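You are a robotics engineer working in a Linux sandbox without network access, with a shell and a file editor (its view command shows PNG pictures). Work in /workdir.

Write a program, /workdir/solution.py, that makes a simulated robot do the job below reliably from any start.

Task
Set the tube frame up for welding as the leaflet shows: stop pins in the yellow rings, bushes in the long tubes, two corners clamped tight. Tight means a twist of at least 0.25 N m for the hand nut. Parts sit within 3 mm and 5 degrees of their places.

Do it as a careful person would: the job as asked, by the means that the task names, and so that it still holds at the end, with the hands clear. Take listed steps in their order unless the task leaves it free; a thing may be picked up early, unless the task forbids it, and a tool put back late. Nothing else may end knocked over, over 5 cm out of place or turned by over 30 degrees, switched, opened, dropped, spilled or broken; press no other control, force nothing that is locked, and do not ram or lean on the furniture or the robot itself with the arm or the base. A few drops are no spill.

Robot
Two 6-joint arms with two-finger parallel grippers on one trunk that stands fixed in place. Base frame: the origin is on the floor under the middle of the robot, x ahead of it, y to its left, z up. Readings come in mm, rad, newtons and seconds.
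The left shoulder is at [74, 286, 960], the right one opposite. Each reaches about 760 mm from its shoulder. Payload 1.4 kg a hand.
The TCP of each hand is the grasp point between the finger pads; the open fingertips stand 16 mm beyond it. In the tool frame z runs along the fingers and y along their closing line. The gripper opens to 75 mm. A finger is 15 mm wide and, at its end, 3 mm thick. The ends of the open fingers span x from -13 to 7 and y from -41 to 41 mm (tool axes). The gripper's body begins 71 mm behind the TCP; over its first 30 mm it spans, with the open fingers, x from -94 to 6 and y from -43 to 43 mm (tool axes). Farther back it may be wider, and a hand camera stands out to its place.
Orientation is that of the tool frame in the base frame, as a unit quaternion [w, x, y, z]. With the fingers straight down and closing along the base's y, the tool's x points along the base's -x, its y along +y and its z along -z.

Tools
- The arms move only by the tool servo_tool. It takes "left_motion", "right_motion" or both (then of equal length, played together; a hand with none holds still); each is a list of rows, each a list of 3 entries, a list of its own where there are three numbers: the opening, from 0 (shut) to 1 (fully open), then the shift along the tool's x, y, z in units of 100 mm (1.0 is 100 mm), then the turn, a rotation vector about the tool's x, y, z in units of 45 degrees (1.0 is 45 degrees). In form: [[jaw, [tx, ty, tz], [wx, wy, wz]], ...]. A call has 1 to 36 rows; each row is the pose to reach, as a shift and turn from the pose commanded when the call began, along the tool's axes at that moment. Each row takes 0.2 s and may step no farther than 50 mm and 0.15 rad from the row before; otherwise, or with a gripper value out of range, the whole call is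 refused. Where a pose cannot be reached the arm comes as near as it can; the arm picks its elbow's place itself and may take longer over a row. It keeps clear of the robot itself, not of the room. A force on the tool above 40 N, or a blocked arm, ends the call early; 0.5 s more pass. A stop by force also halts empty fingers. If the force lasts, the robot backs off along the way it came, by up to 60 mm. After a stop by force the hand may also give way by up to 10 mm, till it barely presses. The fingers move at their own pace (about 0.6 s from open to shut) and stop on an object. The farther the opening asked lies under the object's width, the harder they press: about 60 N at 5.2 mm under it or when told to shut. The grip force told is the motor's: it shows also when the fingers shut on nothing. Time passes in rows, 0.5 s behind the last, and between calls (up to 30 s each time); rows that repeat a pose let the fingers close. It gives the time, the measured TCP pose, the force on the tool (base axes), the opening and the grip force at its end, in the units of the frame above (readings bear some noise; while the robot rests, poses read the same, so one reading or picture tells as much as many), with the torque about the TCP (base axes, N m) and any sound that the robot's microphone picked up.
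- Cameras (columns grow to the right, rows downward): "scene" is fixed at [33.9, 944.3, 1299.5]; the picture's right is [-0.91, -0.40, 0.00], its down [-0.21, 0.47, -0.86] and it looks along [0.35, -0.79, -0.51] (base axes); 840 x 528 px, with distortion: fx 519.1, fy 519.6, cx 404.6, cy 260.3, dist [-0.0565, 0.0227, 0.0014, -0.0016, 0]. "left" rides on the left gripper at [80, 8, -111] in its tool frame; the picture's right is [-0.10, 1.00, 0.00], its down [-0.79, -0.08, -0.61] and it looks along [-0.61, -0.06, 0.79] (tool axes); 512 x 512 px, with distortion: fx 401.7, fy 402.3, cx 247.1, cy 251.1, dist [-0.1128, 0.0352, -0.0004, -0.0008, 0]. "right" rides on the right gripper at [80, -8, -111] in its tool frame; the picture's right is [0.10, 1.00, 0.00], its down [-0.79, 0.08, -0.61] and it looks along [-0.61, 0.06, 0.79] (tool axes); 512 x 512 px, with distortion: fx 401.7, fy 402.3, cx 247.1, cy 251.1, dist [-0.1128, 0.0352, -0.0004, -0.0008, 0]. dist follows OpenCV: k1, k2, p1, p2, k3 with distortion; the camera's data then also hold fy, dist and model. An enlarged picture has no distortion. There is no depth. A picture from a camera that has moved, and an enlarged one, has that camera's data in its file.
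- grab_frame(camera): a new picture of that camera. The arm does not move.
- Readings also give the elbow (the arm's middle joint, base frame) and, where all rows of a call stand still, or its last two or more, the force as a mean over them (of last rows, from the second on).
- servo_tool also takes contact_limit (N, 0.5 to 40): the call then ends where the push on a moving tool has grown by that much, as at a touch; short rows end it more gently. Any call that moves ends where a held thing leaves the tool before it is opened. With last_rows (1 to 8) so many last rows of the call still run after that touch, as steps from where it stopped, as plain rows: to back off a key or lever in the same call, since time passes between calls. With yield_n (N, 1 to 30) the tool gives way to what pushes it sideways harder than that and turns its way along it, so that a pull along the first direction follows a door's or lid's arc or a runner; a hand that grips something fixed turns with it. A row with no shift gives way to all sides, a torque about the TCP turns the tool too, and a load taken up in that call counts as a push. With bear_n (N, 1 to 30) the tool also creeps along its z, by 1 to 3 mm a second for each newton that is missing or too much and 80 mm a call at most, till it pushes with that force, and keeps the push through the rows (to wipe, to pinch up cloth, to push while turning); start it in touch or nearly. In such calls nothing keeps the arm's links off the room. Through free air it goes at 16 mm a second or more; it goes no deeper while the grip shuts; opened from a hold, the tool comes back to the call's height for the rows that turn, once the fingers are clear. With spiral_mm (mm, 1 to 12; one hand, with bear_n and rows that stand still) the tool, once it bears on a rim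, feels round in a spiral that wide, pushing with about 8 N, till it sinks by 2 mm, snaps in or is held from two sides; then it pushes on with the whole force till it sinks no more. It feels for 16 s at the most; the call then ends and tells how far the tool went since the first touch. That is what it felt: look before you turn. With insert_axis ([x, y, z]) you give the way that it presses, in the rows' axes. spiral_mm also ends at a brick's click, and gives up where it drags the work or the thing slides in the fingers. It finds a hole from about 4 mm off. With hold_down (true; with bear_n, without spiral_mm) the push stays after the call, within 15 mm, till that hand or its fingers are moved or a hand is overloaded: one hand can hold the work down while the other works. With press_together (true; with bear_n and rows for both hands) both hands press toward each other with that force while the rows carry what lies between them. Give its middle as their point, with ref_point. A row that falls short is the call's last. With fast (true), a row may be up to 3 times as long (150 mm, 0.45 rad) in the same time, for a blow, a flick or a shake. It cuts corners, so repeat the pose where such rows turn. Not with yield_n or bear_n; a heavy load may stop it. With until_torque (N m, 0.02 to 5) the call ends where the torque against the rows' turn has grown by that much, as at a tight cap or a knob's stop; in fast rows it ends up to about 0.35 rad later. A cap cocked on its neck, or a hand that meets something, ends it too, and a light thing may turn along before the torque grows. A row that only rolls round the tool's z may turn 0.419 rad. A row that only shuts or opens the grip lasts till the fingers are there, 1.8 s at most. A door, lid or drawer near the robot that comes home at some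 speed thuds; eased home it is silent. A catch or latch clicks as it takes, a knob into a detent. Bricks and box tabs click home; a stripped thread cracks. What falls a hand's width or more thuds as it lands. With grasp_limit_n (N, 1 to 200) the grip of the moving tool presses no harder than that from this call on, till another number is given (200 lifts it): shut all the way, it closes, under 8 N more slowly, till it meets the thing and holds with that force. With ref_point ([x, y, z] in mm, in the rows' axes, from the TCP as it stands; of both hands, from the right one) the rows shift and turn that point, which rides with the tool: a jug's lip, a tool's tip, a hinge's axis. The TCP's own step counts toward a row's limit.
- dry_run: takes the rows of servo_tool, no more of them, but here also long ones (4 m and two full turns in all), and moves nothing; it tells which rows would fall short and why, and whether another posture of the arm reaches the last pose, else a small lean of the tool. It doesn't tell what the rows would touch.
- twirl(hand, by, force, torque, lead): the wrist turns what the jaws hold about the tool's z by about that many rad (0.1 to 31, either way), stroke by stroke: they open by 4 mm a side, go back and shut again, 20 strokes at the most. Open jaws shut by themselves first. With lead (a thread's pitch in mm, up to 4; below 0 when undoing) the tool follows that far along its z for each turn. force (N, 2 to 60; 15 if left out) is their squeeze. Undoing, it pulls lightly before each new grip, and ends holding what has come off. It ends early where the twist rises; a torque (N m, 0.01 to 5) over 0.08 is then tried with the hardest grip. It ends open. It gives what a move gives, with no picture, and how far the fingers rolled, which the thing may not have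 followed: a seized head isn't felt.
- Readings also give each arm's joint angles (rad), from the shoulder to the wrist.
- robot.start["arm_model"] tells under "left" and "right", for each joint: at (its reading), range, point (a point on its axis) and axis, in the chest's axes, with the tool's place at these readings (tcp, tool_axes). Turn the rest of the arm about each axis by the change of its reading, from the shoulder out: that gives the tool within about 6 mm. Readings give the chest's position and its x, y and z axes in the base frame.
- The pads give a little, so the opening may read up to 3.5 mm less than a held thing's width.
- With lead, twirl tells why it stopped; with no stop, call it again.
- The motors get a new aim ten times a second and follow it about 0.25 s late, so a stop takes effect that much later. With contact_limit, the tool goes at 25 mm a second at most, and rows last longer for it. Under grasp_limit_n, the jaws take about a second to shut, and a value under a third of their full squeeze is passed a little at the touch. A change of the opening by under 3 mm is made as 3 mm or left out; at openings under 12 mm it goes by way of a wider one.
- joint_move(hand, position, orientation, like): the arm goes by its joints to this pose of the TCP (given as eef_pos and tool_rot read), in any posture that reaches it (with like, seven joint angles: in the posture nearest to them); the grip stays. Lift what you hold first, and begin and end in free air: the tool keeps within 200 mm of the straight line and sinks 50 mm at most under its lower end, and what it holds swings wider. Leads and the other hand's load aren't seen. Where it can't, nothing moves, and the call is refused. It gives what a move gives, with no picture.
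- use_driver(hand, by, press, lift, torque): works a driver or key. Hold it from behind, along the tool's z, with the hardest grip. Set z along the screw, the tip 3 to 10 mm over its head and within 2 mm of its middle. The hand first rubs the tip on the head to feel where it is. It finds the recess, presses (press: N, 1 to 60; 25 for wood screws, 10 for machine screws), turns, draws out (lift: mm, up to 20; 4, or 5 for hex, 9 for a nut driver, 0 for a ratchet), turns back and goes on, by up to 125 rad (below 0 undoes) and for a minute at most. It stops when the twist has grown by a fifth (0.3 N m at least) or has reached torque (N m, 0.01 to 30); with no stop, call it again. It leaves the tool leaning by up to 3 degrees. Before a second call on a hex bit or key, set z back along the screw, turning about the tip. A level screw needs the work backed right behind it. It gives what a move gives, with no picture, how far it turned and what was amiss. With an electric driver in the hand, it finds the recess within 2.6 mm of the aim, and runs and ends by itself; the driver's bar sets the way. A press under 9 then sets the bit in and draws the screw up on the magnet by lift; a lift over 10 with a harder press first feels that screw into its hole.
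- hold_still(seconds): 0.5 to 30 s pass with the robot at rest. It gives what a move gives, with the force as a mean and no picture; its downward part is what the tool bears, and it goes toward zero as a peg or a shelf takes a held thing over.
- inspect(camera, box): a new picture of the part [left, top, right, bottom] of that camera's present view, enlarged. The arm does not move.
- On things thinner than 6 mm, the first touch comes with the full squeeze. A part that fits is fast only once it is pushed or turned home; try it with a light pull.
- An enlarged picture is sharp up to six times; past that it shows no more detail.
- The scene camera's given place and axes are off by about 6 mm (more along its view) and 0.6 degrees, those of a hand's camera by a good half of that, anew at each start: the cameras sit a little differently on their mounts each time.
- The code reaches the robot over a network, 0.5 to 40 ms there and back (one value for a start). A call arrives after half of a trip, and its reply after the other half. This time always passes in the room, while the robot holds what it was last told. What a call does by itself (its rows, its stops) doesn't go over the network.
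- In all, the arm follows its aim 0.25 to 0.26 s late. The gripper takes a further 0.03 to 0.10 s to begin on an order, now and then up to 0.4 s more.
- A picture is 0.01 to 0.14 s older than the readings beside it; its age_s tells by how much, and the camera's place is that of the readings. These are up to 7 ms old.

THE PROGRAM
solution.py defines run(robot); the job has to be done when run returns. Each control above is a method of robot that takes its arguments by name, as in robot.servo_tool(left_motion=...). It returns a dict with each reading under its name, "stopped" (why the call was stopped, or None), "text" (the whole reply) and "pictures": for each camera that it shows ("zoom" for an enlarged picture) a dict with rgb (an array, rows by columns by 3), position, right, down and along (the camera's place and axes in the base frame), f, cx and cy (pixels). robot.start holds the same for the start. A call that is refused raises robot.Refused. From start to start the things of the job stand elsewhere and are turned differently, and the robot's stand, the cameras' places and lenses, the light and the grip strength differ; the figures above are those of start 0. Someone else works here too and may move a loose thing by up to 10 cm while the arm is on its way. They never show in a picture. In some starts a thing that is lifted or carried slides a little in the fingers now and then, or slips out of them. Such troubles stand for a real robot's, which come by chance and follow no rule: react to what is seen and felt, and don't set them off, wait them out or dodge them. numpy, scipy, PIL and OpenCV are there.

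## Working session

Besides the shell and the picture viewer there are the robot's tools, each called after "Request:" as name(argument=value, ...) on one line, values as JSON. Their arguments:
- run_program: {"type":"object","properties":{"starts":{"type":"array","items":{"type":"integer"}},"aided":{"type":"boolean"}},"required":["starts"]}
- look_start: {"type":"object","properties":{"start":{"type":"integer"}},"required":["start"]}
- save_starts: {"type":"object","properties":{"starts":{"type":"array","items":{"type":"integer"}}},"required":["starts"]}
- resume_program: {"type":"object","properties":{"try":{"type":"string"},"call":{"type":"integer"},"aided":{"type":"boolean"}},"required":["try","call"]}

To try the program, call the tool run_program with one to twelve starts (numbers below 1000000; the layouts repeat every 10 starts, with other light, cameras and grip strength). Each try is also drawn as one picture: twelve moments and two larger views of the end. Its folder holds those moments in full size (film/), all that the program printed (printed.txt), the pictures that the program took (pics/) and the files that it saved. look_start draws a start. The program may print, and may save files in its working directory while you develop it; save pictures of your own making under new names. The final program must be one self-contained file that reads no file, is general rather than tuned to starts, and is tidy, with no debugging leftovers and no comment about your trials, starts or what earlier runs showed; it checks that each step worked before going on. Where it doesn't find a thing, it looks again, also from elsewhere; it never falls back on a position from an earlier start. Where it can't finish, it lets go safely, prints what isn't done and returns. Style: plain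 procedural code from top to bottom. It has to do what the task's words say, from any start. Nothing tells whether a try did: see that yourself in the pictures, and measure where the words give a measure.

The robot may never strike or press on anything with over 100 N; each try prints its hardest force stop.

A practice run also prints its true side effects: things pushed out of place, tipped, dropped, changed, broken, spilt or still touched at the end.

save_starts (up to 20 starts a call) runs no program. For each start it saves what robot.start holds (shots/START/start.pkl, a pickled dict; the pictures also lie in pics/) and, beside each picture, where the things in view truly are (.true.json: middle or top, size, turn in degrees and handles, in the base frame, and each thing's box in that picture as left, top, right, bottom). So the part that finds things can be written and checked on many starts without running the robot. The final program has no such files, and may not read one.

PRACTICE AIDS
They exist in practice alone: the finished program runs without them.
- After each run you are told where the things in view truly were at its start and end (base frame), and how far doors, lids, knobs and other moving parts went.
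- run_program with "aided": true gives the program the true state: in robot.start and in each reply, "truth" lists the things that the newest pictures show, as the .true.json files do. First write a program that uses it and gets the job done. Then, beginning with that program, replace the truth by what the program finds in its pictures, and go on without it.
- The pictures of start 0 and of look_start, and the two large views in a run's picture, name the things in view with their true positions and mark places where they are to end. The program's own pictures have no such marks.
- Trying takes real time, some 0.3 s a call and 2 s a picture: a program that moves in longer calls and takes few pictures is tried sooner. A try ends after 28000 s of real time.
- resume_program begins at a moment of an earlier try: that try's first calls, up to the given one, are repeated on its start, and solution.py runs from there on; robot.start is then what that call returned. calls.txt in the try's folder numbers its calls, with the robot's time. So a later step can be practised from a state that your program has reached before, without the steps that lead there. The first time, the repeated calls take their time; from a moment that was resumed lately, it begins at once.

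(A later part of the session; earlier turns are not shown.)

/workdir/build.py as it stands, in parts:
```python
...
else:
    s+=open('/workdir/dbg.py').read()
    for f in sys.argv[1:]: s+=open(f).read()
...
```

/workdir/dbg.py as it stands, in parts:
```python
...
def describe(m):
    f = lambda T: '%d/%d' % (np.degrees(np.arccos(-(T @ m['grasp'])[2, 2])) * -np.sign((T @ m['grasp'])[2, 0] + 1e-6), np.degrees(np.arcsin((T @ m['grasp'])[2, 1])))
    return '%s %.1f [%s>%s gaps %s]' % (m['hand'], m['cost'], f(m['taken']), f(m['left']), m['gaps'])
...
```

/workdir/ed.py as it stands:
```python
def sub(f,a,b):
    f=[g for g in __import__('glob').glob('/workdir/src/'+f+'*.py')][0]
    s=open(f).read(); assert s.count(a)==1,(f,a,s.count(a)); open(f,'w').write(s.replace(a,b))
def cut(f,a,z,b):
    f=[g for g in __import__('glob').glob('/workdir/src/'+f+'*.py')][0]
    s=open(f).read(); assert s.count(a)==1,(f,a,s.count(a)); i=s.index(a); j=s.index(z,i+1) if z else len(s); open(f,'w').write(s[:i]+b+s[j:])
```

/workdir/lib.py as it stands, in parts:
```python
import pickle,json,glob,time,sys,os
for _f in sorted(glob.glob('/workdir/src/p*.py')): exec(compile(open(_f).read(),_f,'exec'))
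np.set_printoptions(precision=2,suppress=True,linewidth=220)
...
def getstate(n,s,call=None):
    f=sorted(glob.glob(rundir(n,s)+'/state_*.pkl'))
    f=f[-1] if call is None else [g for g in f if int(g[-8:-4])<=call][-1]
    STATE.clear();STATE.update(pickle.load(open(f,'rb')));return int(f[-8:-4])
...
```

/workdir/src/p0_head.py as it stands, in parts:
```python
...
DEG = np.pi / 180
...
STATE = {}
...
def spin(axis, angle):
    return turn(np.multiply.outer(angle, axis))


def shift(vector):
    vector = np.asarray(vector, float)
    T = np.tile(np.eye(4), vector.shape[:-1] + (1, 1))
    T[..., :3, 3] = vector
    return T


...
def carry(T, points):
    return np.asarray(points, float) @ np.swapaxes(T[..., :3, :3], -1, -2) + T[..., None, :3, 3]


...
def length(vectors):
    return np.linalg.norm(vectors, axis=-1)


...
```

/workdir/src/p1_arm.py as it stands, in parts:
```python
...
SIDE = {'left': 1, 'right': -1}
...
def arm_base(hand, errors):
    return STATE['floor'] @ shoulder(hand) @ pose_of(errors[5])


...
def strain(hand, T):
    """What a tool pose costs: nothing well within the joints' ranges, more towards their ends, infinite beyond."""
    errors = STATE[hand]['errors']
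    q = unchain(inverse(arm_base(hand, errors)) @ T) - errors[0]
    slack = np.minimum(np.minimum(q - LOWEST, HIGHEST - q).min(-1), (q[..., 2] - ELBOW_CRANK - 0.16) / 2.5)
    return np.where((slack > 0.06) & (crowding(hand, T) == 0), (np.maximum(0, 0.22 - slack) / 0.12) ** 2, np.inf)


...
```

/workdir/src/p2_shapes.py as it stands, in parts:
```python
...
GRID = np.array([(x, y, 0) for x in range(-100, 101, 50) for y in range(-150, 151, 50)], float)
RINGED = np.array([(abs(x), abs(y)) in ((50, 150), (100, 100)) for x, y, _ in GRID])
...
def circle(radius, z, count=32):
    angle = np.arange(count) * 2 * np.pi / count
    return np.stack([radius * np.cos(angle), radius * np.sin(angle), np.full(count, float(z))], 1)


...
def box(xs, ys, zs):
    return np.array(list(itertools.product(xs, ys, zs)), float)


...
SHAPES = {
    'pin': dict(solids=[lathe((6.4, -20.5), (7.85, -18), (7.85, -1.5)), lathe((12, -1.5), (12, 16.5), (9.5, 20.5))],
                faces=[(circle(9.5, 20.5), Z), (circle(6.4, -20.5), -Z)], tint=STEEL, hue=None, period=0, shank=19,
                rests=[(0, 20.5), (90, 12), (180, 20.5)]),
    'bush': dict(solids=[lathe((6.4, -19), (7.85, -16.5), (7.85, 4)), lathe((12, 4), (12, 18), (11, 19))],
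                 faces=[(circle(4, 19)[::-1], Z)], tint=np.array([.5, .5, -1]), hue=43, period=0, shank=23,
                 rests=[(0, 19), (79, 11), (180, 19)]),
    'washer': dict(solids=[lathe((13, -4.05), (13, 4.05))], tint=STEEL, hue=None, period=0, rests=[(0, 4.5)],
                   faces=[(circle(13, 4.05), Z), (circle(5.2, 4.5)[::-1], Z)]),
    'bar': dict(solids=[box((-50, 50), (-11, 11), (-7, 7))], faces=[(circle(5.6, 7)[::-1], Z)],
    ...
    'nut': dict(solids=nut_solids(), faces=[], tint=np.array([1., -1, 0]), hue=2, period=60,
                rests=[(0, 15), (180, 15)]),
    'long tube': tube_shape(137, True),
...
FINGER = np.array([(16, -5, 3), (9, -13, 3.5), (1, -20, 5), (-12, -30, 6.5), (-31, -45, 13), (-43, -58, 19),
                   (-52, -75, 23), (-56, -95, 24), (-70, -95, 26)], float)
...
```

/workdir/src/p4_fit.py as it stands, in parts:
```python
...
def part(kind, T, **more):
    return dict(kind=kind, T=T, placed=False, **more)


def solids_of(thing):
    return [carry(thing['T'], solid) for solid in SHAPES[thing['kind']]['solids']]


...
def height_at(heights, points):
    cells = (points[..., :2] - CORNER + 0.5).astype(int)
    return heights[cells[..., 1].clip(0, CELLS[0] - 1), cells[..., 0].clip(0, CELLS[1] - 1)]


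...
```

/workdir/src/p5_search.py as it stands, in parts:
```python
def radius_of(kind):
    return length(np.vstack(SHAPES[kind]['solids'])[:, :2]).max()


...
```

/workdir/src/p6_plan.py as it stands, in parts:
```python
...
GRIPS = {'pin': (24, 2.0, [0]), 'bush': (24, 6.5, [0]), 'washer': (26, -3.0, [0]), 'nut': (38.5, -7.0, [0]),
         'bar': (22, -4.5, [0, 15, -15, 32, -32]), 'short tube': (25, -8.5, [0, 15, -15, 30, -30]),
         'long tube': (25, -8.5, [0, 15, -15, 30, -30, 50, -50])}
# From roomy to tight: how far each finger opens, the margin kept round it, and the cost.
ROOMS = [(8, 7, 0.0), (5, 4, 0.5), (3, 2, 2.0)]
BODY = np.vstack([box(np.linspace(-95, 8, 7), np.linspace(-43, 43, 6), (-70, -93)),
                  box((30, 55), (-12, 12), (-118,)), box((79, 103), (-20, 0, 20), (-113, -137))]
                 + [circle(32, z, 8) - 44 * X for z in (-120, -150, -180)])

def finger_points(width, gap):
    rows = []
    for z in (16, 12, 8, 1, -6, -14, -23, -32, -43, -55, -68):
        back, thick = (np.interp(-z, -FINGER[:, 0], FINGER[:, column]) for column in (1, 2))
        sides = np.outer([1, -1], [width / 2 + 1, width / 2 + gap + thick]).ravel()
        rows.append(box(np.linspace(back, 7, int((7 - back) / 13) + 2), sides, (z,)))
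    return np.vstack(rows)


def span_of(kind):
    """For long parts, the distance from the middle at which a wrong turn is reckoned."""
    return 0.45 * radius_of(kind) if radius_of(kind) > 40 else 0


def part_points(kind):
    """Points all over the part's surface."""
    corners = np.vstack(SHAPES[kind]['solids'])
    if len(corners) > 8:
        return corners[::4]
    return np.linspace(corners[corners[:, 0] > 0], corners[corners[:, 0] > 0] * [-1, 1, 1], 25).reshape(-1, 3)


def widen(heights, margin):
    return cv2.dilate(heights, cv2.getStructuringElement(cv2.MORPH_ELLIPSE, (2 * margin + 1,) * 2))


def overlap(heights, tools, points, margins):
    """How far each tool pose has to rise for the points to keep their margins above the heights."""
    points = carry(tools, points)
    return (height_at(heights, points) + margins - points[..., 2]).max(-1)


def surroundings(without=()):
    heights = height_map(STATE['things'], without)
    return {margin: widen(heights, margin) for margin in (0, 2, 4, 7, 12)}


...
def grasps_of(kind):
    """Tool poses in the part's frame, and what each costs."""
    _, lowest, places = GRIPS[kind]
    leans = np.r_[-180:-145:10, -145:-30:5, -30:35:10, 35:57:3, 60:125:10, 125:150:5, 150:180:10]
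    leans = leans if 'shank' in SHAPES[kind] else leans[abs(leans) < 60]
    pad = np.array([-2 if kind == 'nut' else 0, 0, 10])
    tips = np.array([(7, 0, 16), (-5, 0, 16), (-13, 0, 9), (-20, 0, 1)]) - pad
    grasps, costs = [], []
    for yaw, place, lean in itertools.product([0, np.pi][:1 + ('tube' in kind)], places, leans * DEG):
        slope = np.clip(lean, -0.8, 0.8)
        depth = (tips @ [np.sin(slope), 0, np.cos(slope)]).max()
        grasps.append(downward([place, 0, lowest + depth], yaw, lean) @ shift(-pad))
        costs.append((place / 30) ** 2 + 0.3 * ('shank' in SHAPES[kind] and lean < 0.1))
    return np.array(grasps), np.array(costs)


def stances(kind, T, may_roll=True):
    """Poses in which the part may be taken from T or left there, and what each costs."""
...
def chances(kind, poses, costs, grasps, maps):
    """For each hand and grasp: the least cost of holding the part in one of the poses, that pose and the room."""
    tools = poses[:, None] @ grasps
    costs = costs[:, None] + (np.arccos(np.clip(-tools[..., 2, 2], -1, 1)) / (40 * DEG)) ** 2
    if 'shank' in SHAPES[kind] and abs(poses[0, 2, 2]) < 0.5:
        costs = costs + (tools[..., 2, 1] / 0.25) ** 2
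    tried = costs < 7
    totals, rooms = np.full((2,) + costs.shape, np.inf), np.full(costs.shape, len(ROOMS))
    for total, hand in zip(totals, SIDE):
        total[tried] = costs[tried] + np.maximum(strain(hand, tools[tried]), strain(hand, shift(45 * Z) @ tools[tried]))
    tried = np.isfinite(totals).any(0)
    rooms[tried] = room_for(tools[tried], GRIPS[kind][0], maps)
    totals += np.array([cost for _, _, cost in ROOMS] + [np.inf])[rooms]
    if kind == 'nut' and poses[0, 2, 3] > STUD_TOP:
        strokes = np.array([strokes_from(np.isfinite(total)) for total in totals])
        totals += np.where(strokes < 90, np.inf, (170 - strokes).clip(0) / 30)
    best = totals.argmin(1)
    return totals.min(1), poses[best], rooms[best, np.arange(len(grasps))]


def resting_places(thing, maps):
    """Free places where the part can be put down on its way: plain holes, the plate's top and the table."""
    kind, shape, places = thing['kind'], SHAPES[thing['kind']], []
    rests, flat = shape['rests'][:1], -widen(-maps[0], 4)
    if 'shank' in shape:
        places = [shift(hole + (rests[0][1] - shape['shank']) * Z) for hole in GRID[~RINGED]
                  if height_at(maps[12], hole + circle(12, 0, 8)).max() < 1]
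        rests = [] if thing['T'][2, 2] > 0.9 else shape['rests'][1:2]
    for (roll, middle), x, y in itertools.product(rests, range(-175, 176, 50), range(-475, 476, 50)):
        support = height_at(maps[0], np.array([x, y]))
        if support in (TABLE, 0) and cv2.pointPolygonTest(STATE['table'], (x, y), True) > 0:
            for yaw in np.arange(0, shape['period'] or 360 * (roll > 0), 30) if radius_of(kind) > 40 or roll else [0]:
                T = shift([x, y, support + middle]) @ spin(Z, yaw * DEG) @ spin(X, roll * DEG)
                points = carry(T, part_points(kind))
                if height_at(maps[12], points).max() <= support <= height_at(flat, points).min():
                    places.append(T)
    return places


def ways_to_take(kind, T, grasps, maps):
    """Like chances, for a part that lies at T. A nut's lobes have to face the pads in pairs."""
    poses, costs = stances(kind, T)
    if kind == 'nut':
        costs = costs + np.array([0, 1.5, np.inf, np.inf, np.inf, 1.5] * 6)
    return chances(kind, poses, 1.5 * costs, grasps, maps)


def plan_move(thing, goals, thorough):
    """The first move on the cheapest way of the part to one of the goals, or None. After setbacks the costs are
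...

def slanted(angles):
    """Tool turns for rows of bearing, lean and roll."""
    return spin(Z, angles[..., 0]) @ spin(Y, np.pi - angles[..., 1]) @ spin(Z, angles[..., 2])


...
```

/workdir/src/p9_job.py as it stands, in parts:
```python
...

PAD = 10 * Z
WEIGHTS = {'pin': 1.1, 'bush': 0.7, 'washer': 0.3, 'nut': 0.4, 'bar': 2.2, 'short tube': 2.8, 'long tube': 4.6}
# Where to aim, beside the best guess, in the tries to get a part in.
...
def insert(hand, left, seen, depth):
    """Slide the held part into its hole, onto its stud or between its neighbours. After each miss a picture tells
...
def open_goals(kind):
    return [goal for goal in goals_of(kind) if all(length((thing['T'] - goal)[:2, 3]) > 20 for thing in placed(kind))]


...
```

View /tmp/m.png

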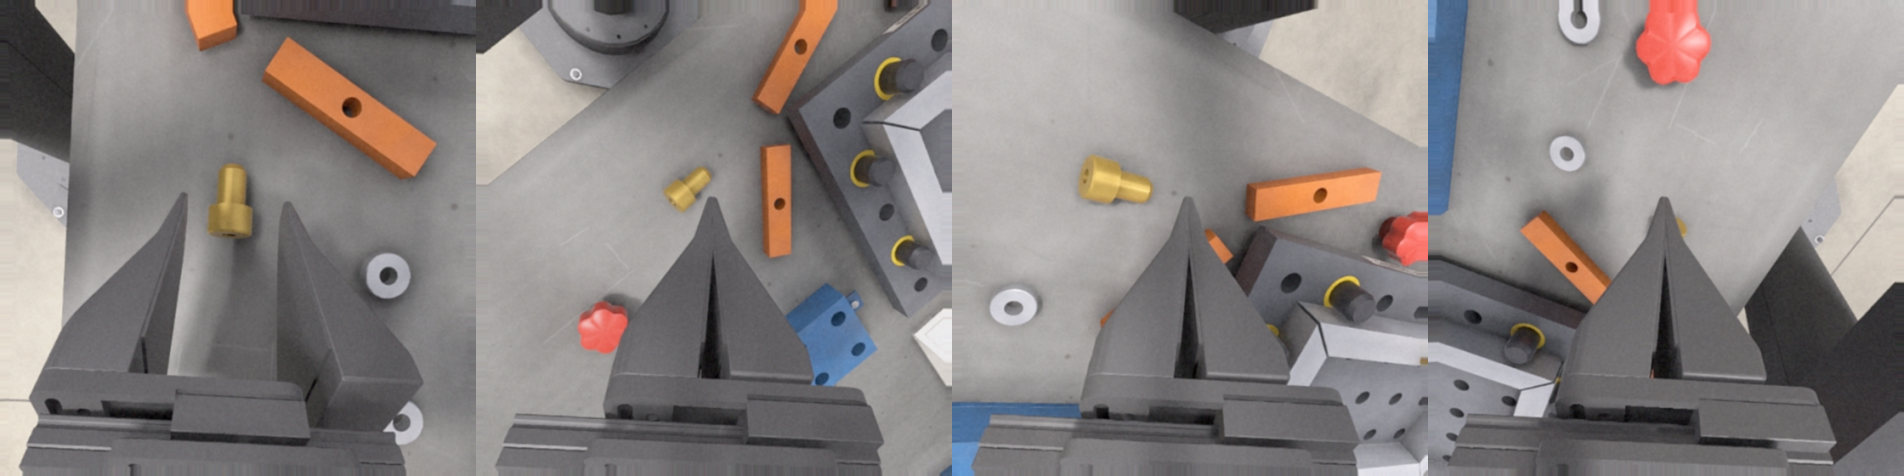

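```bash
cd /workdir; cp -r src old/src_020; cat ed.py; cat > /tmp/e1.py <<'E'
import sys; sys.path.insert(0,'/workdir')
from ed import *
sub('p2',"""                rests=[(0, 15), (180, 15)]),""","""                rests=[(0, 15), (90, 19.3), (60, 17.1), (180, 15)]),""")
sub('p2',"""hue=None, period=0, rests=[(0, 4.5)],
                   faces=[(circle(13, 4.05), Z), (circle(5.2, 4.5)[::-1], Z)]),""","""hue=None, period=0,
                   faces=[(circle(13, 4.05), Z), (circle(5.2, 4.5)[::-1], Z)], rests=[(0, 4.5), (90, 13)]),""")
sub('p6',"[0, 15, -15, 30, -30, 50, -50])}","[0, 15, -15, 30, -30, 50, -50, 70, -70])}")
sub('p6',"'short tube': (25, -8.5, [0, 15, -15, 30, -30]),","'short tube': (25, -8.5, [0, 15, -15, 30, -30]),")
cut('p6',"def finger_points(width, gap):","def span_of(kind):",'''def finger_section(z):
    return [np.interp(-z, -FINGER[:, 0], FINGER[:, column]) for column in (1, 2)]


def finger_points(width, gap):
    """Points on the fingers round a part of this width, out to where they stand when each is open by the gap."""
    rows = []
    for z in (16, 12, 8, 1, -6, -14, -23, -32, -43, -55, -68):
        back, thick = finger_section(z)
        sides = np.linspace(1, gap + thick, int((gap + thick) / 12) + 2) + width / 2
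        rows.append(box(np.linspace(back, 7, int((7 - back) / 12) + 2), np.r_[sides, -sides], (z,)))
    return np.vstack(rows)


''')
sub('p6',"leans = leans if 'shank' in SHAPES[kind] else leans[abs(leans) < 60]","leans = leans if kind in ('pin', 'bush', 'nut') else leans[abs(leans) < 60]")
sub('p6',"    if 'shank' in SHAPES[kind] and abs(poses[0, 2, 2]) < 0.5:\n","    if is_lying(kind, poses[0]):\n")
sub('p6',"def part_points(kind):",'''def is_lying(kind, T):
    """Whether the part is a round one that lies on its side."""
    return not span_of(kind) and abs(T[2, 2]) < 0.9


def part_points(kind):''')
sub('p6',"""    rests, flat = shape['rests'][:1], -widen(-maps[0], 4)
    if 'shank' in shape:
        places = [shift(hole + (rests[0][1] - shape['shank']) * Z) for hole in GRID[~RINGED]
                  if height_at(maps[12], hole + circle(12, 0, 8)).max() < 1]
        rests = [] if thing['T'][2, 2] > 0.9 else shape['rests'][1:2]
""","""    rests, flat = shape['rests'][:1 if span_of(kind) or thing['T'][2, 2] > 0.9 else 2], -widen(-maps[0], 4)
    if 'shank' in shape:
        places = [shift(hole + (rests[0][1] - shape['shank']) * Z) for hole in GRID[~RINGED]
                  if height_at(maps[12], hole + circle(12, 0, 8)).max() < 1]
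        rests = rests[1:]
""")
sub('p6',"""            for yaw in np.arange(0, shape['period'] or 360 * (roll > 0), 30) if radius_of(kind) > 40 or roll else [0]:""","""            for yaw in range(0, 360 if roll else shape['period'] if span_of(kind) else 1, 30):""")
sub('p6',"""    \"\"\"Like chances, for a part that lies at T. A nut's lobes have to face the pads in pairs.\"\"\"
    poses, costs = stances(kind, T)
    if kind == 'nut':
        costs = costs + np.array([0, 1.5, np.inf, np.inf, np.inf, 1.5] * 6)""","""    \"\"\"Like chances, for a part that lies at T. A standing nut's lobes have to face the pads in pairs.\"\"\"
    poses, costs = stances(kind, T)
    if kind == 'nut':
        costs = costs + np.array([0, 1.5, np.inf, 0.5 if is_lying(kind, T) else np.inf, np.inf, 1.5] * 6)""")
s=open('/workdir/src/p6_plan.py').read()
i=s.index('def slanted(angles):')
s=s[:i]+'''def plan_nudge(thing):
    """The grasp by which a long part on the plate is best slid into its place, or None."""
    kind, (grasps, grasp_costs) = thing['kind'], grasps_of(thing['kind'])
    poses, costs = stances(kind, thing['T'])
    take, taken, rooms = chances(kind, poses, 4 * costs, grasps, surroundings([thing]))
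    take = take + 0.1 * grasp_costs + 0.3 * np.array([[STATE[hand]['parked']] for hand in SIDE])
    side, grasp = np.unravel_index(take.argmin(), take.shape)
    if np.isfinite(take.min()):
        return dict(thing=thing, hand=list(SIDE)[side], grasp=grasps[grasp], taken=taken[side, grasp],
                    gaps=[ROOMS[rooms[side, grasp]][0]] * 2)


def slanted(angles):
    """Tool turns for rows of bearing, lean and roll."""
    return spin(Z, angles[..., 0]) @ spin(Y, np.pi - angles[..., 1]) @ spin(Z, angles[..., 2])


def hooked(angles, way, depth):
    """Places of the slanted tool at which its shut fingers reach the depth below the origin and stand just behind it,
    seen along the way; and how broadly they would bear on an edge there."""
    edges = [box((back, 7), (-thick, thick), (z,)) for z in range(16, -36, -3) for back, thick in [finger_section(z)]]
    side = np.cross(Z, way)
    ahead, across, up = np.moveaxis(carry(slanted(angles), np.vstack(edges)) @ np.c_[way, side, Z], -1, 0)
    ahead = np.where(up < up.min(1, keepdims=True) + depth, ahead, -99)
    weights = np.exp(ahead / 2) / np.exp(ahead / 2).sum(1, keepdims=True)
    middle = (weights * across).sum(1)
    breadth = (weights * abs(across - middle[:, None])).sum(1)
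    return -np.c_[ahead.max(1) + 5, middle, up.min(1) + depth] @ [way, side, Z], breadth


def touch_costs(hand, tools, maps):
    costs = strain(hand, tools)
    tried = np.isfinite(costs)
    blocked = np.maximum(overlap(maps[2], tools[tried], finger_points(0, 0), -1.5),
                         overlap(maps[7], tools[tried], BODY, 8))
    costs[tried] += np.where(blocked > 0, np.inf, 0)
    return costs


def drawn(T, touch, way):
    """The poses of a part that is pushed along the way at a point of its edge: off its middle, it swings round like
    a cart. None if that point is straight behind a long part."""
    shares, arm = np.linspace(8 / length(way), 1, 12), (touch - T[:3, 3]) * [1, 1, 0]
    angle = np.arctan2(np.cross(way, arm)[2], way @ arm) * (length(arm) > 25)
    turned = 2 * np.arctan(np.tan(angle / 2) * np.exp(-shares * length(way) / (1.7 * length(arm) + 1))) - angle
    if abs(angle) < 2.2 and abs(turned[-1]) < 50 * DEG:
        return shift(touch + np.outer(shares, way)) @ spin(Z, turned) @ shift(-touch) @ T


def pushes(thing, maps):
    """The free ways in which the part can be pushed over what it rests on. Gives for each direction and point of its
    edge the distances, each with what the push and a grasp after it cost."""
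    kind, T = thing['kind'], thing['T']
    (grasps, grasp_costs), surface = grasps_of(kind), carry(T, part_points(kind))
    axis = T[:3, 2] * is_lying(kind, T) + T[:3, 0] * bool(span_of(kind))
    shoulders = np.array([arm_base(hand, STATE[hand]['errors'])[:2, 3] for hand in SIDE])
    for along, degrees in itertools.product({0, 1.7 * span_of(kind), -1.7 * span_of(kind)}, range(0, 360, 10)):
        way, ends = spin(Z, degrees * DEG)[:3, 0], {}
        middle = T[:3, 3] + (along + 8 * is_lying(kind, T)) * axis
        behind = ((middle - surface) @ way)[abs((surface - middle) @ np.cross(Z, way)) < 9].max()
        touch = np.r_[(middle - behind * way)[:2], surface[:, 2].max()]
        for distance in (25, 45, 65, 90):
            poses = drawn(T, touch, distance * way)
            if poses is None or np.ptp(height_at(maps[0], carry(poses, part_points(kind)))) > 2 \\
                    or cv2.pointPolygonTest(STATE['table'], poses[-1, :2, 3], True) < -25:
                break
            ease = (ways_to_take(kind, poses[-1], grasps, maps)[0] + grasp_costs).min()
            ends[distance] = min(ease, 9 + abs(length(poses[-1, :2, 3] - shoulders).min() - 430) / 15) + distance / 90 \\
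                + 0.5 * (along != 0) + 5 * abs(axis @ way * np.cross(axis, way)[2])
        if ends:
            yield way, touch, ends


def plan_drag(thing):
    """How to hook the shut fingers behind a part that cannot be grasped and draw it to a better place; or None.
    The hand may come more upright on the way."""
    kind, T, maps, whole, plans = thing['kind'], thing['T'], surroundings([thing]), surroundings(), []
    every = box(range(0, 360, 10), range(0, 76, 5), range(-120, 121, 15)) * DEG
    deepest = min(np.ptp(np.vstack(solids_of(thing))[:, 2]), 24 if is_lying(kind, T) else 14)
    shares, options = np.linspace(0, 1, 4)[:, None, None], list(pushes(thing, maps))
    for hand in SIDE:
        angles = every[np.isfinite(strain(hand, shift(T[:3, 3] + 30 * Z) @ slanted(every)))]
        for (way, touch, ends), depth in itertools.product(options[:len(angles) * 999], {deepest, min(deepest, 8)}):
            places, breadth = hooked(angles, way, depth)
            tools = shift(touch + places) @ slanted(angles)
            costs = angles[:, 1] ** 2 + np.exp(-breadth / 3) + (deepest - depth) / 8 \\
                + touch_costs(hand, tools, whole) + strain(hand, shift(35 * Z) @ tools)
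            some = np.repeat(np.argsort(costs)[:min(40, np.isfinite(costs).sum())], 2)
            rising = np.resize([0, 0.3 * DEG], len(some))
            for distance in list(ends)[:len(some)]:
                tips = carry(tools[some], [TIP])[:, 0] + shares * (distance + 7) * way
                strokes = shift(tips) @ slanted(angles[some] - shares * np.outer(rising * distance, Y)) @ shift(-TIP)
                totals = costs[some] + touch_costs(hand, shift(2 * Z) @ strokes[1:], maps).mean(0) + 0.5 * (rising > 0)
                cost = totals.min() + ends[distance] + STATE['dice'].uniform(0, STATE['setbacks'] / 2)
                plans.append(dict(thing=thing, cost=cost, hand=hand, stroke=strokes[:, totals.argmin()],
                                  way=distance * way))
                plans[-1].update(ease=ends[distance], depth=depth, touch=touch, angles=angles[some[totals.argmin()]] / DEG)  # DBG
    return min((plan for plan in plans if plan['cost'] < np.inf), key=lambda plan: plan['cost'], default=None)
'''
s=s.replace("BODY = np.vstack(","PAD, TIP = 10 * Z, 14 * Z\nBODY = np.vstack(",1)
open('/workdir/src/p6_plan.py','w').write(s)
sub('p9',"PAD = 10 * Z\n","")
s=open('/workdir/dbg.py').read()
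s=s.replace("np.arccos(-(T @ m['grasp'])[2, 2])","np.arccos(np.clip(-(T @ m['grasp'])[2, 2], -1, 1))").replace("np.arcsin((T @ m['grasp'])[2, 1])","np.arcsin(np.clip((T @ m['grasp'])[2, 1], -1, 1))")
open('/workdir/dbg.py','w').write(s)
E
python3 /tmp/e1.py
cat > t58.py <<'E'
from lib import *
def describe(m):
    f = lambda T: '%d/%d' % (np.degrees(np.arccos(np.clip(-(T @ m['grasp'])[2, 2],-1,1))) * -np.sign((T @ m['grasp'])[2, 0] + 1e-6), np.degrees(np.arcsin((T @ m['grasp'])[2, 1])))
    return '%s %.1f take %.1f [%s>%s gaps %s]' % (m['hand'], m['cost'], m['take'],f(m['taken']), f(m['left']), m['gaps'])
cases=[(41,271,'pin',(16,-329)),(42,840,'pin',(252,-454)),(42,1276,'washer',(263,-405)),(43,797,'pin',(194,-95)),(45,1082,'bush',(62,-201)),(46,274,'pin',(218,-358)),(46,547,'bar',(182,-181)),(47,505,'bar',(334,-338)),(48,918,'washer',(303,-297)),(49,374,'pin',(-105,-284)),(49,793,'nut',(248,-228))]
s,c,k,p=cases[int(sys.argv[1])]
getstate(20,s,c);STATE['setbacks']=0
t=min([t for t in STATE['things'] if t['kind']==k],key=lambda t:length(t['T'][:2,3]-p))
out='%d %s %s\n'%(s,k,t['T'][:3,3].round())
for it in range(3):
    t0=time.process_time()
    m=plan_move(t,open_goals(k),True)
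    out+='   move %s (%.0fs)\n'%(m and describe(m),time.process_time()-t0)
    if m and m['take']<4.5: break
    t0=time.process_time()
    d=plan_drag(t)
    if not d: out+='   no drag\n';break
    out+='   drag %s cost %.1f ease %.1f depth %.0f way %s touch %s angles %s endlean %.0f (%.0fs)\n'%(d['hand'],d['cost'],d['ease'],d['depth'],d['way'][:2].round(),(d['touch']-t['T'][:3,3]).round(),d['angles'],np.degrees(np.arccos(-d['stroke'][-1,2,2]*.99999)),time.process_time()-t0)
    t['T']=drawn(t['T'],d['touch'],d['way'])[-1]
print(out,end='')
E
nproc; seq 0 10 | OMP_NUM_THREADS=1 xargs -P 4 -n1 python3 t58.py
```

```text
def sub(f,a,b):
    f=[g for g in __import__('glob').glob('/workdir/src/'+f+'*.py')][0]
    s=open(f).read(); assert s.count(a)==1,(f,a,s.count(a)); open(f,'w').write(s.replace(a,b))
def cut(f,a,z,b):
    f=[g for g in __import__('glob').glob('/workdir/src/'+f+'*.py')][0]
    s=open(f).read(); assert s.count(a)==1,(f,a,s.count(a)); i=s.index(a); j=s.index(z,i+1) if z else len(s); open(f,'w').write(s[:i]+b+s[j:])
2
42 washer [ 263. -405.  -30.]
   move None (0s)
   drag right cost 30.7 ease 29.0 depth 8 way [ -0. -25.] touch [ 0. 13.  4.] angles [  0.  60. -90.] endlean 60 (1s)
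   move None (0s)
   drag right cost 31.0 ease 29.3 depth 8 way [ -0. -25.] touch [ 0. 13.  4.] angles [  0.  60. -90.] endlean 60 (1s)
   move None (0s)
   drag right cost 31.6 ease 29.3 depth 8 way [ 4. 25.] touch [ -2. -13.   4.] angles [340.  60.  90.] endlean 60 (1s)
41 pin [  16. -329.  -22.]
   move None (0s)
   drag right cost 2.7 ease 0.6 depth 8 way [-9. 23.] touch [ -3. -14.  12.] angles [290.   0. -90.] endlean 0 (3s)
   move right 3.1 take 1.9 [50/0>-39/0 gaps [8, 8]] (0s)
42 pin [ 253. -455.  -22.]
   move None (0s)
   drag right cost 31.9 ease 26.4 depth 8 way [-69.  58.] touch [ 10. -17.  12.] angles [ 10.  65. -75.] endlean 38 (1s)
   move None (0s)
   drag right cost 24.1 ease 23.5 depth 24 way [ -4. -25.] touch [ 3. 20. 12.] angles [  0.  40. -90.] endlean 40 (3s)
   move None (0s)
   drag right cost 24.0 ease 23.4 depth 24 way [ -4. -25.] touch [ 3. 20. 12.] angles [  0.  40. -75.] endlean 40 (2s)
43 pin [194. -95. -22.]
   move None (0s)
   drag right cost 27.5 ease 23.4 depth 8 way [-34.  29.] touch [15. -2. 12.] angles [ 50.  55. -45.] endlean 42 (1s)
   move None (0s)
   drag left cost 24.4 ease 23.9 depth 24 way [-13. -22.] touch [12. 18. 12.] angles [340.  35. -90.] endlean 35 (3s)
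   move None (0s)
   drag left cost 25.4 ease 24.7 depth 24 way [ -0. -25.] touch [ 5. 22. 12.] angles [300.  40.  45.] endlean 40 (2s)
48 washer [ 303. -297.  -30.]
   move None (0s)
   drag right cost 29.5 ease 27.1 depth 8 way [-29.  34.] touch [  8. -10.   4.] angles [ 30.  60. -60.] endlean 60 (1s)
   move None (0s)
   drag right cost 6.9 ease 2.4 depth 8 way [-90.   0.] touch [13.  0.  4.] angles [ 50.  60. -75.] endlean 33 (1s)
   move right 2.7 take 1.4 [38/0>38/0 gaps [5, 8]] (0s)
45 bush [  62. -201.  -23.]
   move None (0s)
   drag right cost 11.4 ease 11.2 depth 24 way [-65.   0.] touch [15.  8. 15.] angles [ 0. 15.  0.] endlean 15 (0s)
   move None (0s)
   drag right cost 2.4 ease 1.9 depth 24 way [ 42. -15.] touch [-11.  12.  15.] angles [100.  20.  45.] endlean 20 (3s)
   move right 5.6 take 0.8 [20/0>21/0 gaps [5, 8]] (3s)
46 pin [ 218. -358.  -22.]
   move None (0s)
   drag right cost 22.3 ease 21.1 depth 24 way [-50. -42.] touch [ 4. 14. 12.] angles [340.  50.  60.] endlean 31 (1s)
   move None (0s)
   drag right cost 5.2 ease 4.8 depth 24 way [ -0. -90.] touch [-5. 22. 12.] angles [ 20.  25. -75.] endlean 25 (2s)
   move right 6.1 take 1.4 [40/0>-49/0 gaps [8, 8]] (3s)
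49 nut [ 249. -229.  -19.]
   move None (0s)
   drag right cost 6.1 ease 2.3 depth 8 way [-58. -69.] touch [13. 15. 15.] angles [350.  65.  75.] endlean 38 (1s)
   move right 4.9 take 1.4 [46/0>47/0 gaps [8, 8]] (1s)
49 pin [-106. -285.  -22.]
   move None (0s)
   drag right cost 1.1 ease 1.1 depth 24 way [39. 22.] touch [-18. -11.  12.] angles [240.   0. 120.] endlean 0 (6s)
   move right 5.5 take 0.3 [0/0>0/0 gaps [8, 8]] (3s)Traceback (most recent call last):
  File "/workdir/t58.py", line 16, in <module>
    d=plan_drag(t)
  File "/workdir/src/p6_plan.py", line 264, in plan_drag
    shares, options = np.linspace(0, 1, 4)[:, None, None], list(pushes(thing, maps))
                                                           ~~~~^^^^^^^^^^^^^^^^^^^^^
  File "/workdir/src/p6_plan.py", line 244, in pushes
    behind = ((middle - surface) @ way)[abs((surface - middle) @ np.cross(Z, way)) < 9].max()
    return umr_maximum(a, axis, None, out, keepdims, initial, where)
ValueError: zero-size array to reduction operation maximum which has no identity
Traceback (most recent call last):
  File "/workdir/t58.py", line 16, in <module>
    d=plan_drag(t)
  File "/workdir/src/p6_plan.py", line 264, in plan_drag
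    shares, options = np.linspace(0, 1, 4)[:, None, None], list(pushes(thing, maps))
                                                           ~~~~^^^^^^^^^^^^^^^^^^^^^
  File "/workdir/src/p6_plan.py", line 244, in pushes
    behind = ((middle - surface) @ way)[abs((surface - middle) @ np.cross(Z, way)) < 9].max()
ValueError: zero-size array to reduction operation maximum which has no identity
```

```bash
cd /workdir && ls && wc -l src/*.py && cat src/p0*.py src/p1*.py src/p2*.py
```

```text
build.py
dbg.py
ed.py
exp_head.py
fake.py
fit3.py
kin.py
lib.py
lint.py
mont.py
old
pics
q.sh
r.py
runs
shots
solution.py
src
st0.pkl
st1.pkl
st1b.pkl
start0
t10.py
t11.py
t12.py
t13.py
t20.py
t21.py
t22.py
t23.py
t24.py
t25.py
t26.py
t3.py
t30.py
t31.py
t32.py
t33.py
t4.py
t40.py
t41.py
t42.py
t43.py
t44.py
t45.py
t46.py
t47.py
t48.py
t49.py
t5.py
t50.py
t51.py
t52.py
t53.py
t54.py
t55.py
t56.py
t57.py
t58.py
t6.py
t7.py
t8.py
t9.py
two.sh
v.sh
vis0.py
   71 src/p0_head.py
  110 src/p1_arm.py
   80 src/p2_shapes.py
  217 src/p3_see.py
  133 src/p4_fit.py
  171 src/p5_search.py
  282 src/p6_plan.py
  220 src/p7_move.py
  171 src/p8_look.py
  527 src/p9_job.py
 1982 total
"""Set a tube frame up for welding on a hole plate, with two soft arms and their hand cameras.

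Lengths are in mm, angles in rad unless they are named degrees, poses are 4 x 4 matrices.
The world frame lies in the middle of the plate's top, x away from the robot, y along the plate.
"""
import itertools

import cv2
import numpy as np
from scipy.optimize import least_squares
from scipy.spatial.transform import Rotation

DEG = np.pi / 180
X, Y, Z = np.eye(3)
STATE = {}


# ---------------------------------------------------------------- poses

def turn(vector):
    vector = np.asarray(vector, float)
    T = np.tile(np.eye(4), vector.shape[:-1] + (1, 1))
    T[..., :3, :3] = Rotation.from_rotvec(vector.reshape(-1, 3)).as_matrix().reshape(vector.shape + (3,))
    return T


def spin(axis, angle):
    return turn(np.multiply.outer(angle, axis))


def shift(vector):
    vector = np.asarray(vector, float)
    T = np.tile(np.eye(4), vector.shape[:-1] + (1, 1))
    T[..., :3, 3] = vector
    return T


def inverse(T):
    return np.linalg.inv(T)


def carry(T, points):
    return np.asarray(points, float) @ np.swapaxes(T[..., :3, :3], -1, -2) + T[..., None, :3, 3]


def pose_of(step):
    return shift(step[..., :3]) @ turn(step[..., 3:])


def step_of(T):
    rotation = Rotation.from_matrix(T[..., :3, :3].reshape(-1, 3, 3)).as_rotvec()
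    return np.concatenate([T[..., :3, 3], rotation.reshape(T.shape[:-2] + (3,))], -1)


def length(vectors):
    return np.linalg.norm(vectors, axis=-1)


def unit(vector):
    return vector / (length(vector) + 1e-9)


def yaw_of(T):
    return np.arctan2(T[1, 0], T[0, 0])


def downward(place, yaw, lean=0.0):
    """Tool pose with the fingers down, leaning towards the direction yaw, the camera behind them."""
    return shift(place) @ spin(Z, yaw) @ spin(Y, np.pi - lean)


# ---------------------------------------------------------------- the arm's model

SIDE = {'left': 1, 'right': -1}
LOWEST = np.array([-2.58, -1.535, 0.26, -1.535, 0.035, -2.059])
HIGHEST = np.array([2.58, 2.059, 3.054, 1.535, 3.106, 2.059])
UPPER_ARM, FOREARM, ELBOW_CRANK = 264.0, np.hypot(245, 60), np.arctan2(60, 245)
STIFFNESS = np.array([80e3, 80e3, 80e3, 10e3, 10e3, 10e3])
FRICTION_LAG = np.array([0.2, 0.7, 0.38, 0.25, 0.38, 0.33]) * DEG
MOUNT = {'left': pose_of(np.array([80, 8, -111, -0.4962, -0.5473, 1.6018])),
         'right': pose_of(np.array([80, -8, -111, -0.5333, -0.4835, 1.4155]))}
# Rows: joint offsets, sag per N m, play along the drive, play under weight, camera mount, shoulder.
ERROR_MEAN = np.array([[0, .8, 0, 1.4, 0, 0], [0, .05, -.02, .44, .11, 0], [-.18, -.05, -.02, -.02, -.05, -.02],
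                       [0, 0, 0, .1, .16, 0], [0, 0, 0, 0, 0, 0], [0, 0, 0, 0, -.9, 0]]) * DEG
ERROR_SPREAD = np.array([[.01, .8, .8, 3, 1.5, 4], [0, .05, .05, .25, .2, 0], [.08, .06, .05, .05, .05, .05],
                         [0, 0, 0, .15, .15, 0], [2.2 / DEG, 2.2 / DEG, 4.5 / DEG, .3, .3, .3], [30 / DEG] * 3 + [.3, .35, 8]]) * DEG


def shoulder(hand):
    return shift([60, 300 * SIDE[hand], 960])


def chain(q):
    """The frames behind the joints 2 to 5, and the tool's, seen from the shoulder."""
    upper = spin(Z, q[..., 0]) @ shift([20, 0, 0]) @ spin(Y, q[..., 1])
    fore = upper @ shift([0, 0, UPPER_ARM]) @ spin(Y, q[..., 2] - np.pi / 2)
    pitch = fore @ shift([245, 0, 60]) @ spin(Y, q[..., 3] - np.pi / 2)
    wrist = pitch @ shift([0, 0, -74]) @ spin(X, np.pi / 2 - q[..., 4])
    return upper, fore, pitch, wrist, wrist @ spin(Z, -q[..., 5]) @ spin(Y, np.pi) @ shift([44, 0, 166.3])


def unchain(T):
    """Joint angles for tool poses seen from the shoulder; beyond reach the elbow comes out straight."""
    x, y, z = T[..., :3, 0], T[..., :3, 1], T[..., :3, 2]
    wrist = T[..., :3, 3] - 44 * x - 166.3 * z
    q1 = np.arctan2(wrist[..., 1], wrist[..., 0])
    c, s = np.cos(q1), np.sin(q1)
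    pitch = np.arctan2(z[..., 0] * c + z[..., 1] * s, -z[..., 2])
    q5 = np.arccos(np.clip(z[..., 1] * c - z[..., 0] * s, -1, 1))
    axis = np.stack([np.cos(pitch) * c, np.cos(pitch) * s, np.sin(pitch)], -1)
    q6 = np.arctan2((y * axis).sum(-1), -(x * axis).sum(-1))
    out, up = length(wrist[..., :2]) - 20 - 74 * np.sin(pitch), wrist[..., 2] + 74 * np.cos(pitch)
    bend = np.arccos(np.clip((out ** 2 + up ** 2 - UPPER_ARM ** 2 - FOREARM ** 2) / (2 * UPPER_ARM * FOREARM), -1, 1))
    q2 = np.arctan2(out, up) - np.arctan2(FOREARM * np.sin(bend), UPPER_ARM + FOREARM * np.cos(bend))
    q3 = bend + ELBOW_CRANK
    return np.stack([q1, q2, q3, np.pi - pitch - q2 - q3, q5, q6], -1)


def weight_torques(q):
    """What the arm's own weight puts on each joint, less its usual value, in N m."""
    frames = chain(q)
    a, b, c, d, _ = (T[..., :3, 3] for T in frames)
    masses = [(1, (a + b) / 2, 1.0), (2, b, 0.5), (2, (b + c) / 2, 0.7), (3, c, 0.4), (4, d, 0.4),
              (4, d + 70 * frames[4][..., :3, 2], 0.7)]
    torques = np.zeros(q.shape) - [0, 10, 4.7, 0, 0, 0]
    for joint, T in enumerate(frames[:4], 1):
        axis = T[..., :3, 1] if joint < 4 else -T[..., :3, 0]
        for link, middle, kg in masses:
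            if link >= joint:
                torques[..., joint] += (np.cross(middle - T[..., :3, 3], -9.81e-3 * kg * Z) * axis).sum(-1)
    return torques


def joint_errors(errors, torques, drive):
    return errors[0] + errors[1] * torques + errors[2] * drive + errors[3] * np.tanh(torques / 0.1)


def arm_base(hand, errors):
    return STATE['floor'] @ shoulder(hand) @ pose_of(errors[5])


def true_tool(hand, q, drive=0.0):
    """Where the tool truly is when the motors read q; drive is the way each motor last pushed."""
    errors = STATE[hand]['errors']
    return arm_base(hand, errors) @ chain(q + joint_errors(errors, weight_torques(q), drive))[-1]


def joints_for(hand, T, drive=0.0):
    errors = STATE[hand]['errors']
    q = unchain(inverse(arm_base(hand, errors)) @ T)
    return q - joint_errors(errors, weight_torques(q - errors[0]), drive)


def within_range(q):
    """The nearest joint angles that may be commanded; a straight elbow would read as a great force."""
    return np.clip(q, np.maximum(LOWEST + 0.01, [-9, -9, ELBOW_CRANK + 0.22, -9, -9, -9]), HIGHEST - 0.01)


def crowding(hand, T):
    """By how much the hand's camera comes too near to the arm's own shoulder."""
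    camera = T[..., :3, 3] + T[..., :3, :3] @ [95, 0, -125]
    return np.maximum(0, 100 - length(camera[..., :2] - arm_base(hand, STATE[hand]['errors'])[:2, 3]))


def strain(hand, T):
    """What a tool pose costs: nothing well within the joints' ranges, more towards their ends, infinite beyond."""
    errors = STATE[hand]['errors']
    q = unchain(inverse(arm_base(hand, errors)) @ T) - errors[0]
    slack = np.minimum(np.minimum(q - LOWEST, HIGHEST - q).min(-1), (q[..., 2] - ELBOW_CRANK - 0.16) / 2.5)
    return np.where((slack > 0.06) & (crowding(hand, T) == 0), (np.maximum(0, 0.22 - slack) / 0.12) ** 2, np.inf)


def slopes(q):
    """How the tool moves along and about its own axes with each joint."""
    return step_of(inverse(chain(q)[-1]) @ chain(q + 1e-5 * np.eye(6))[-1]).T / 1e-5


def mount(hand):
    return MOUNT[hand] @ pose_of(STATE[hand]['errors'][4])


# ---------------------------------------------------------------- shapes

TABLE = -34.0
TALLEST = TABLE + 41
GRID = np.array([(x, y, 0) for x in range(-100, 101, 50) for y in range(-150, 151, 50)], float)
RINGED = np.array([(abs(x), abs(y)) in ((50, 150), (100, 100)) for x, y, _ in GRID])
STUDS = np.array([(50, -100, 0), (-50, 100, 0)], float)
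STUD_TOP, PITCH = 60.0, 1.5
BRIGHT, STEEL = np.ones(3) / 3, np.zeros(3)


def circle(radius, z, count=32):
    angle = np.arange(count) * 2 * np.pi / count
    return np.stack([radius * np.cos(angle), radius * np.sin(angle), np.full(count, float(z))], 1)


def lathe(*profile):
    return np.vstack([circle(radius, z) for radius, z in profile])


def box(xs, ys, zs):
    return np.array(list(itertools.product(xs, ys, zs)), float)


def tube_shape(half, holed):
    """A mitred square tube along x, its long side towards +y. Faces run anticlockwise seen from outside."""
    top = np.array([(half, 12.5, 12.5), (-half, 12.5, 12.5), (25 - half, -12.5, 12.5), (half - 25, -12.5, 12.5)])
    bottom = top * [1, 1, -1]
    faces = [(top, Z), (np.array([top[1], top[0], bottom[0], bottom[1]]), Y),
             (np.array([top[3], top[2], bottom[2], bottom[3]]), -Y)]
    faces += [(circle(8, 12.5)[::-1], Z)] * holed
    return dict(solids=[np.vstack([top, bottom])], faces=faces, tint=STEEL, hue=None, period=360,
                rests=[(0, 12.5), (90, 12.5), (-90, 12.5)])


def nut_solids():
    lobe = lathe((8, -0.8), (8, 13), (7, 14)) + [13, 0, 0]
    return [lathe((11, -15), (11, -1)), lathe((18.3, -1), (18.3, 13), (12, 15))] + list(
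        carry(spin(Z, np.arange(6) * np.pi / 3), lobe))


def leaflet_shape():
    edge, rise = box((0,), (-211, 211), (0,)), np.array([150, 0, 260])
    strips = [np.vstack([edge + rise * k / 20, edge + rise * (k + 1) / 20]) for k in range(20)]
    return dict(solids=strips, seen=[np.vstack([edge, edge + rise])], faces=[], tint=BRIGHT, period=360, rests=[(0, 6)])


# solids are convex; tint weighs the colours so that the part stands out from its surroundings; faces are brighter
# than what borders them when they look up; rests are (roll in degrees, height of the origin); period is the turn,
# in degrees, after which the upright part looks the same; shank is the length that sinks into a hole.
SHAPES = {
    'pin': dict(solids=[lathe((6.4, -20.5), (7.85, -18), (7.85, -1.5)), lathe((12, -1.5), (12, 16.5), (9.5, 20.5))],
                faces=[(circle(9.5, 20.5), Z), (circle(6.4, -20.5), -Z)], tint=STEEL, hue=None, period=0, shank=19,
                rests=[(0, 20.5), (90, 12), (180, 20.5)]),
    'bush': dict(solids=[lathe((6.4, -19), (7.85, -16.5), (7.85, 4)), lathe((12, 4), (12, 18), (11, 19))],
                 faces=[(circle(4, 19)[::-1], Z)], tint=np.array([.5, .5, -1]), hue=43, period=0, shank=23,
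                 rests=[(0, 19), (79, 11), (180, 19)]),
    'washer': dict(solids=[lathe((13, -4.05), (13, 4.05))], tint=STEEL, hue=None, period=0,
                   faces=[(circle(13, 4.05), Z), (circle(5.2, 4.5)[::-1], Z)], rests=[(0, 4.5), (90, 13)]),
    'bar': dict(solids=[box((-50, 50), (-11, 11), (-7, 7))], faces=[(circle(5.6, 7)[::-1], Z)],
                tint=np.array([1., -1, 0]), hue=22, period=180, rests=[(0, 7), (90, 11)]),
    'nut': dict(solids=nut_solids(), faces=[], tint=np.array([1., -1, 0]), hue=2, period=60,
                rests=[(0, 15), (90, 19.3), (60, 17.1), (180, 15)]),
    'long tube': tube_shape(137, True),
    'short tube': tube_shape(87, False),
    'rack': dict(solids=[box((-117, 117), (-45, 45), (-15, 15))], extras=[box((-137, 137), (-13, 13), (-5,))],
                 faces=[], tint=np.array([-1., 0, 1]), hue=213, period=180, rests=[(0, 15)]),
    'leaflet': leaflet_shape(),
}

# A finger's cross-sections from its tip: tool z, its back edge's x, its thickness. Its front edge lies at x = 7.
FINGER = np.array([(16, -5, 3), (9, -13, 3.5), (1, -20, 5), (-12, -30, 6.5), (-31, -45, 13), (-43, -58, 19),
                   (-52, -75, 23), (-56, -95, 24), (-70, -95, 26)], float)


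def finger_solids(width):
    slices = [box((back, 7), (width / 2, width / 2 + thick), (z,)) for z, back, thick in FINGER]
    return [np.vstack(pair) * [1, side, 1] for side in (1, -1) for pair in zip(slices, slices[1:])]
```

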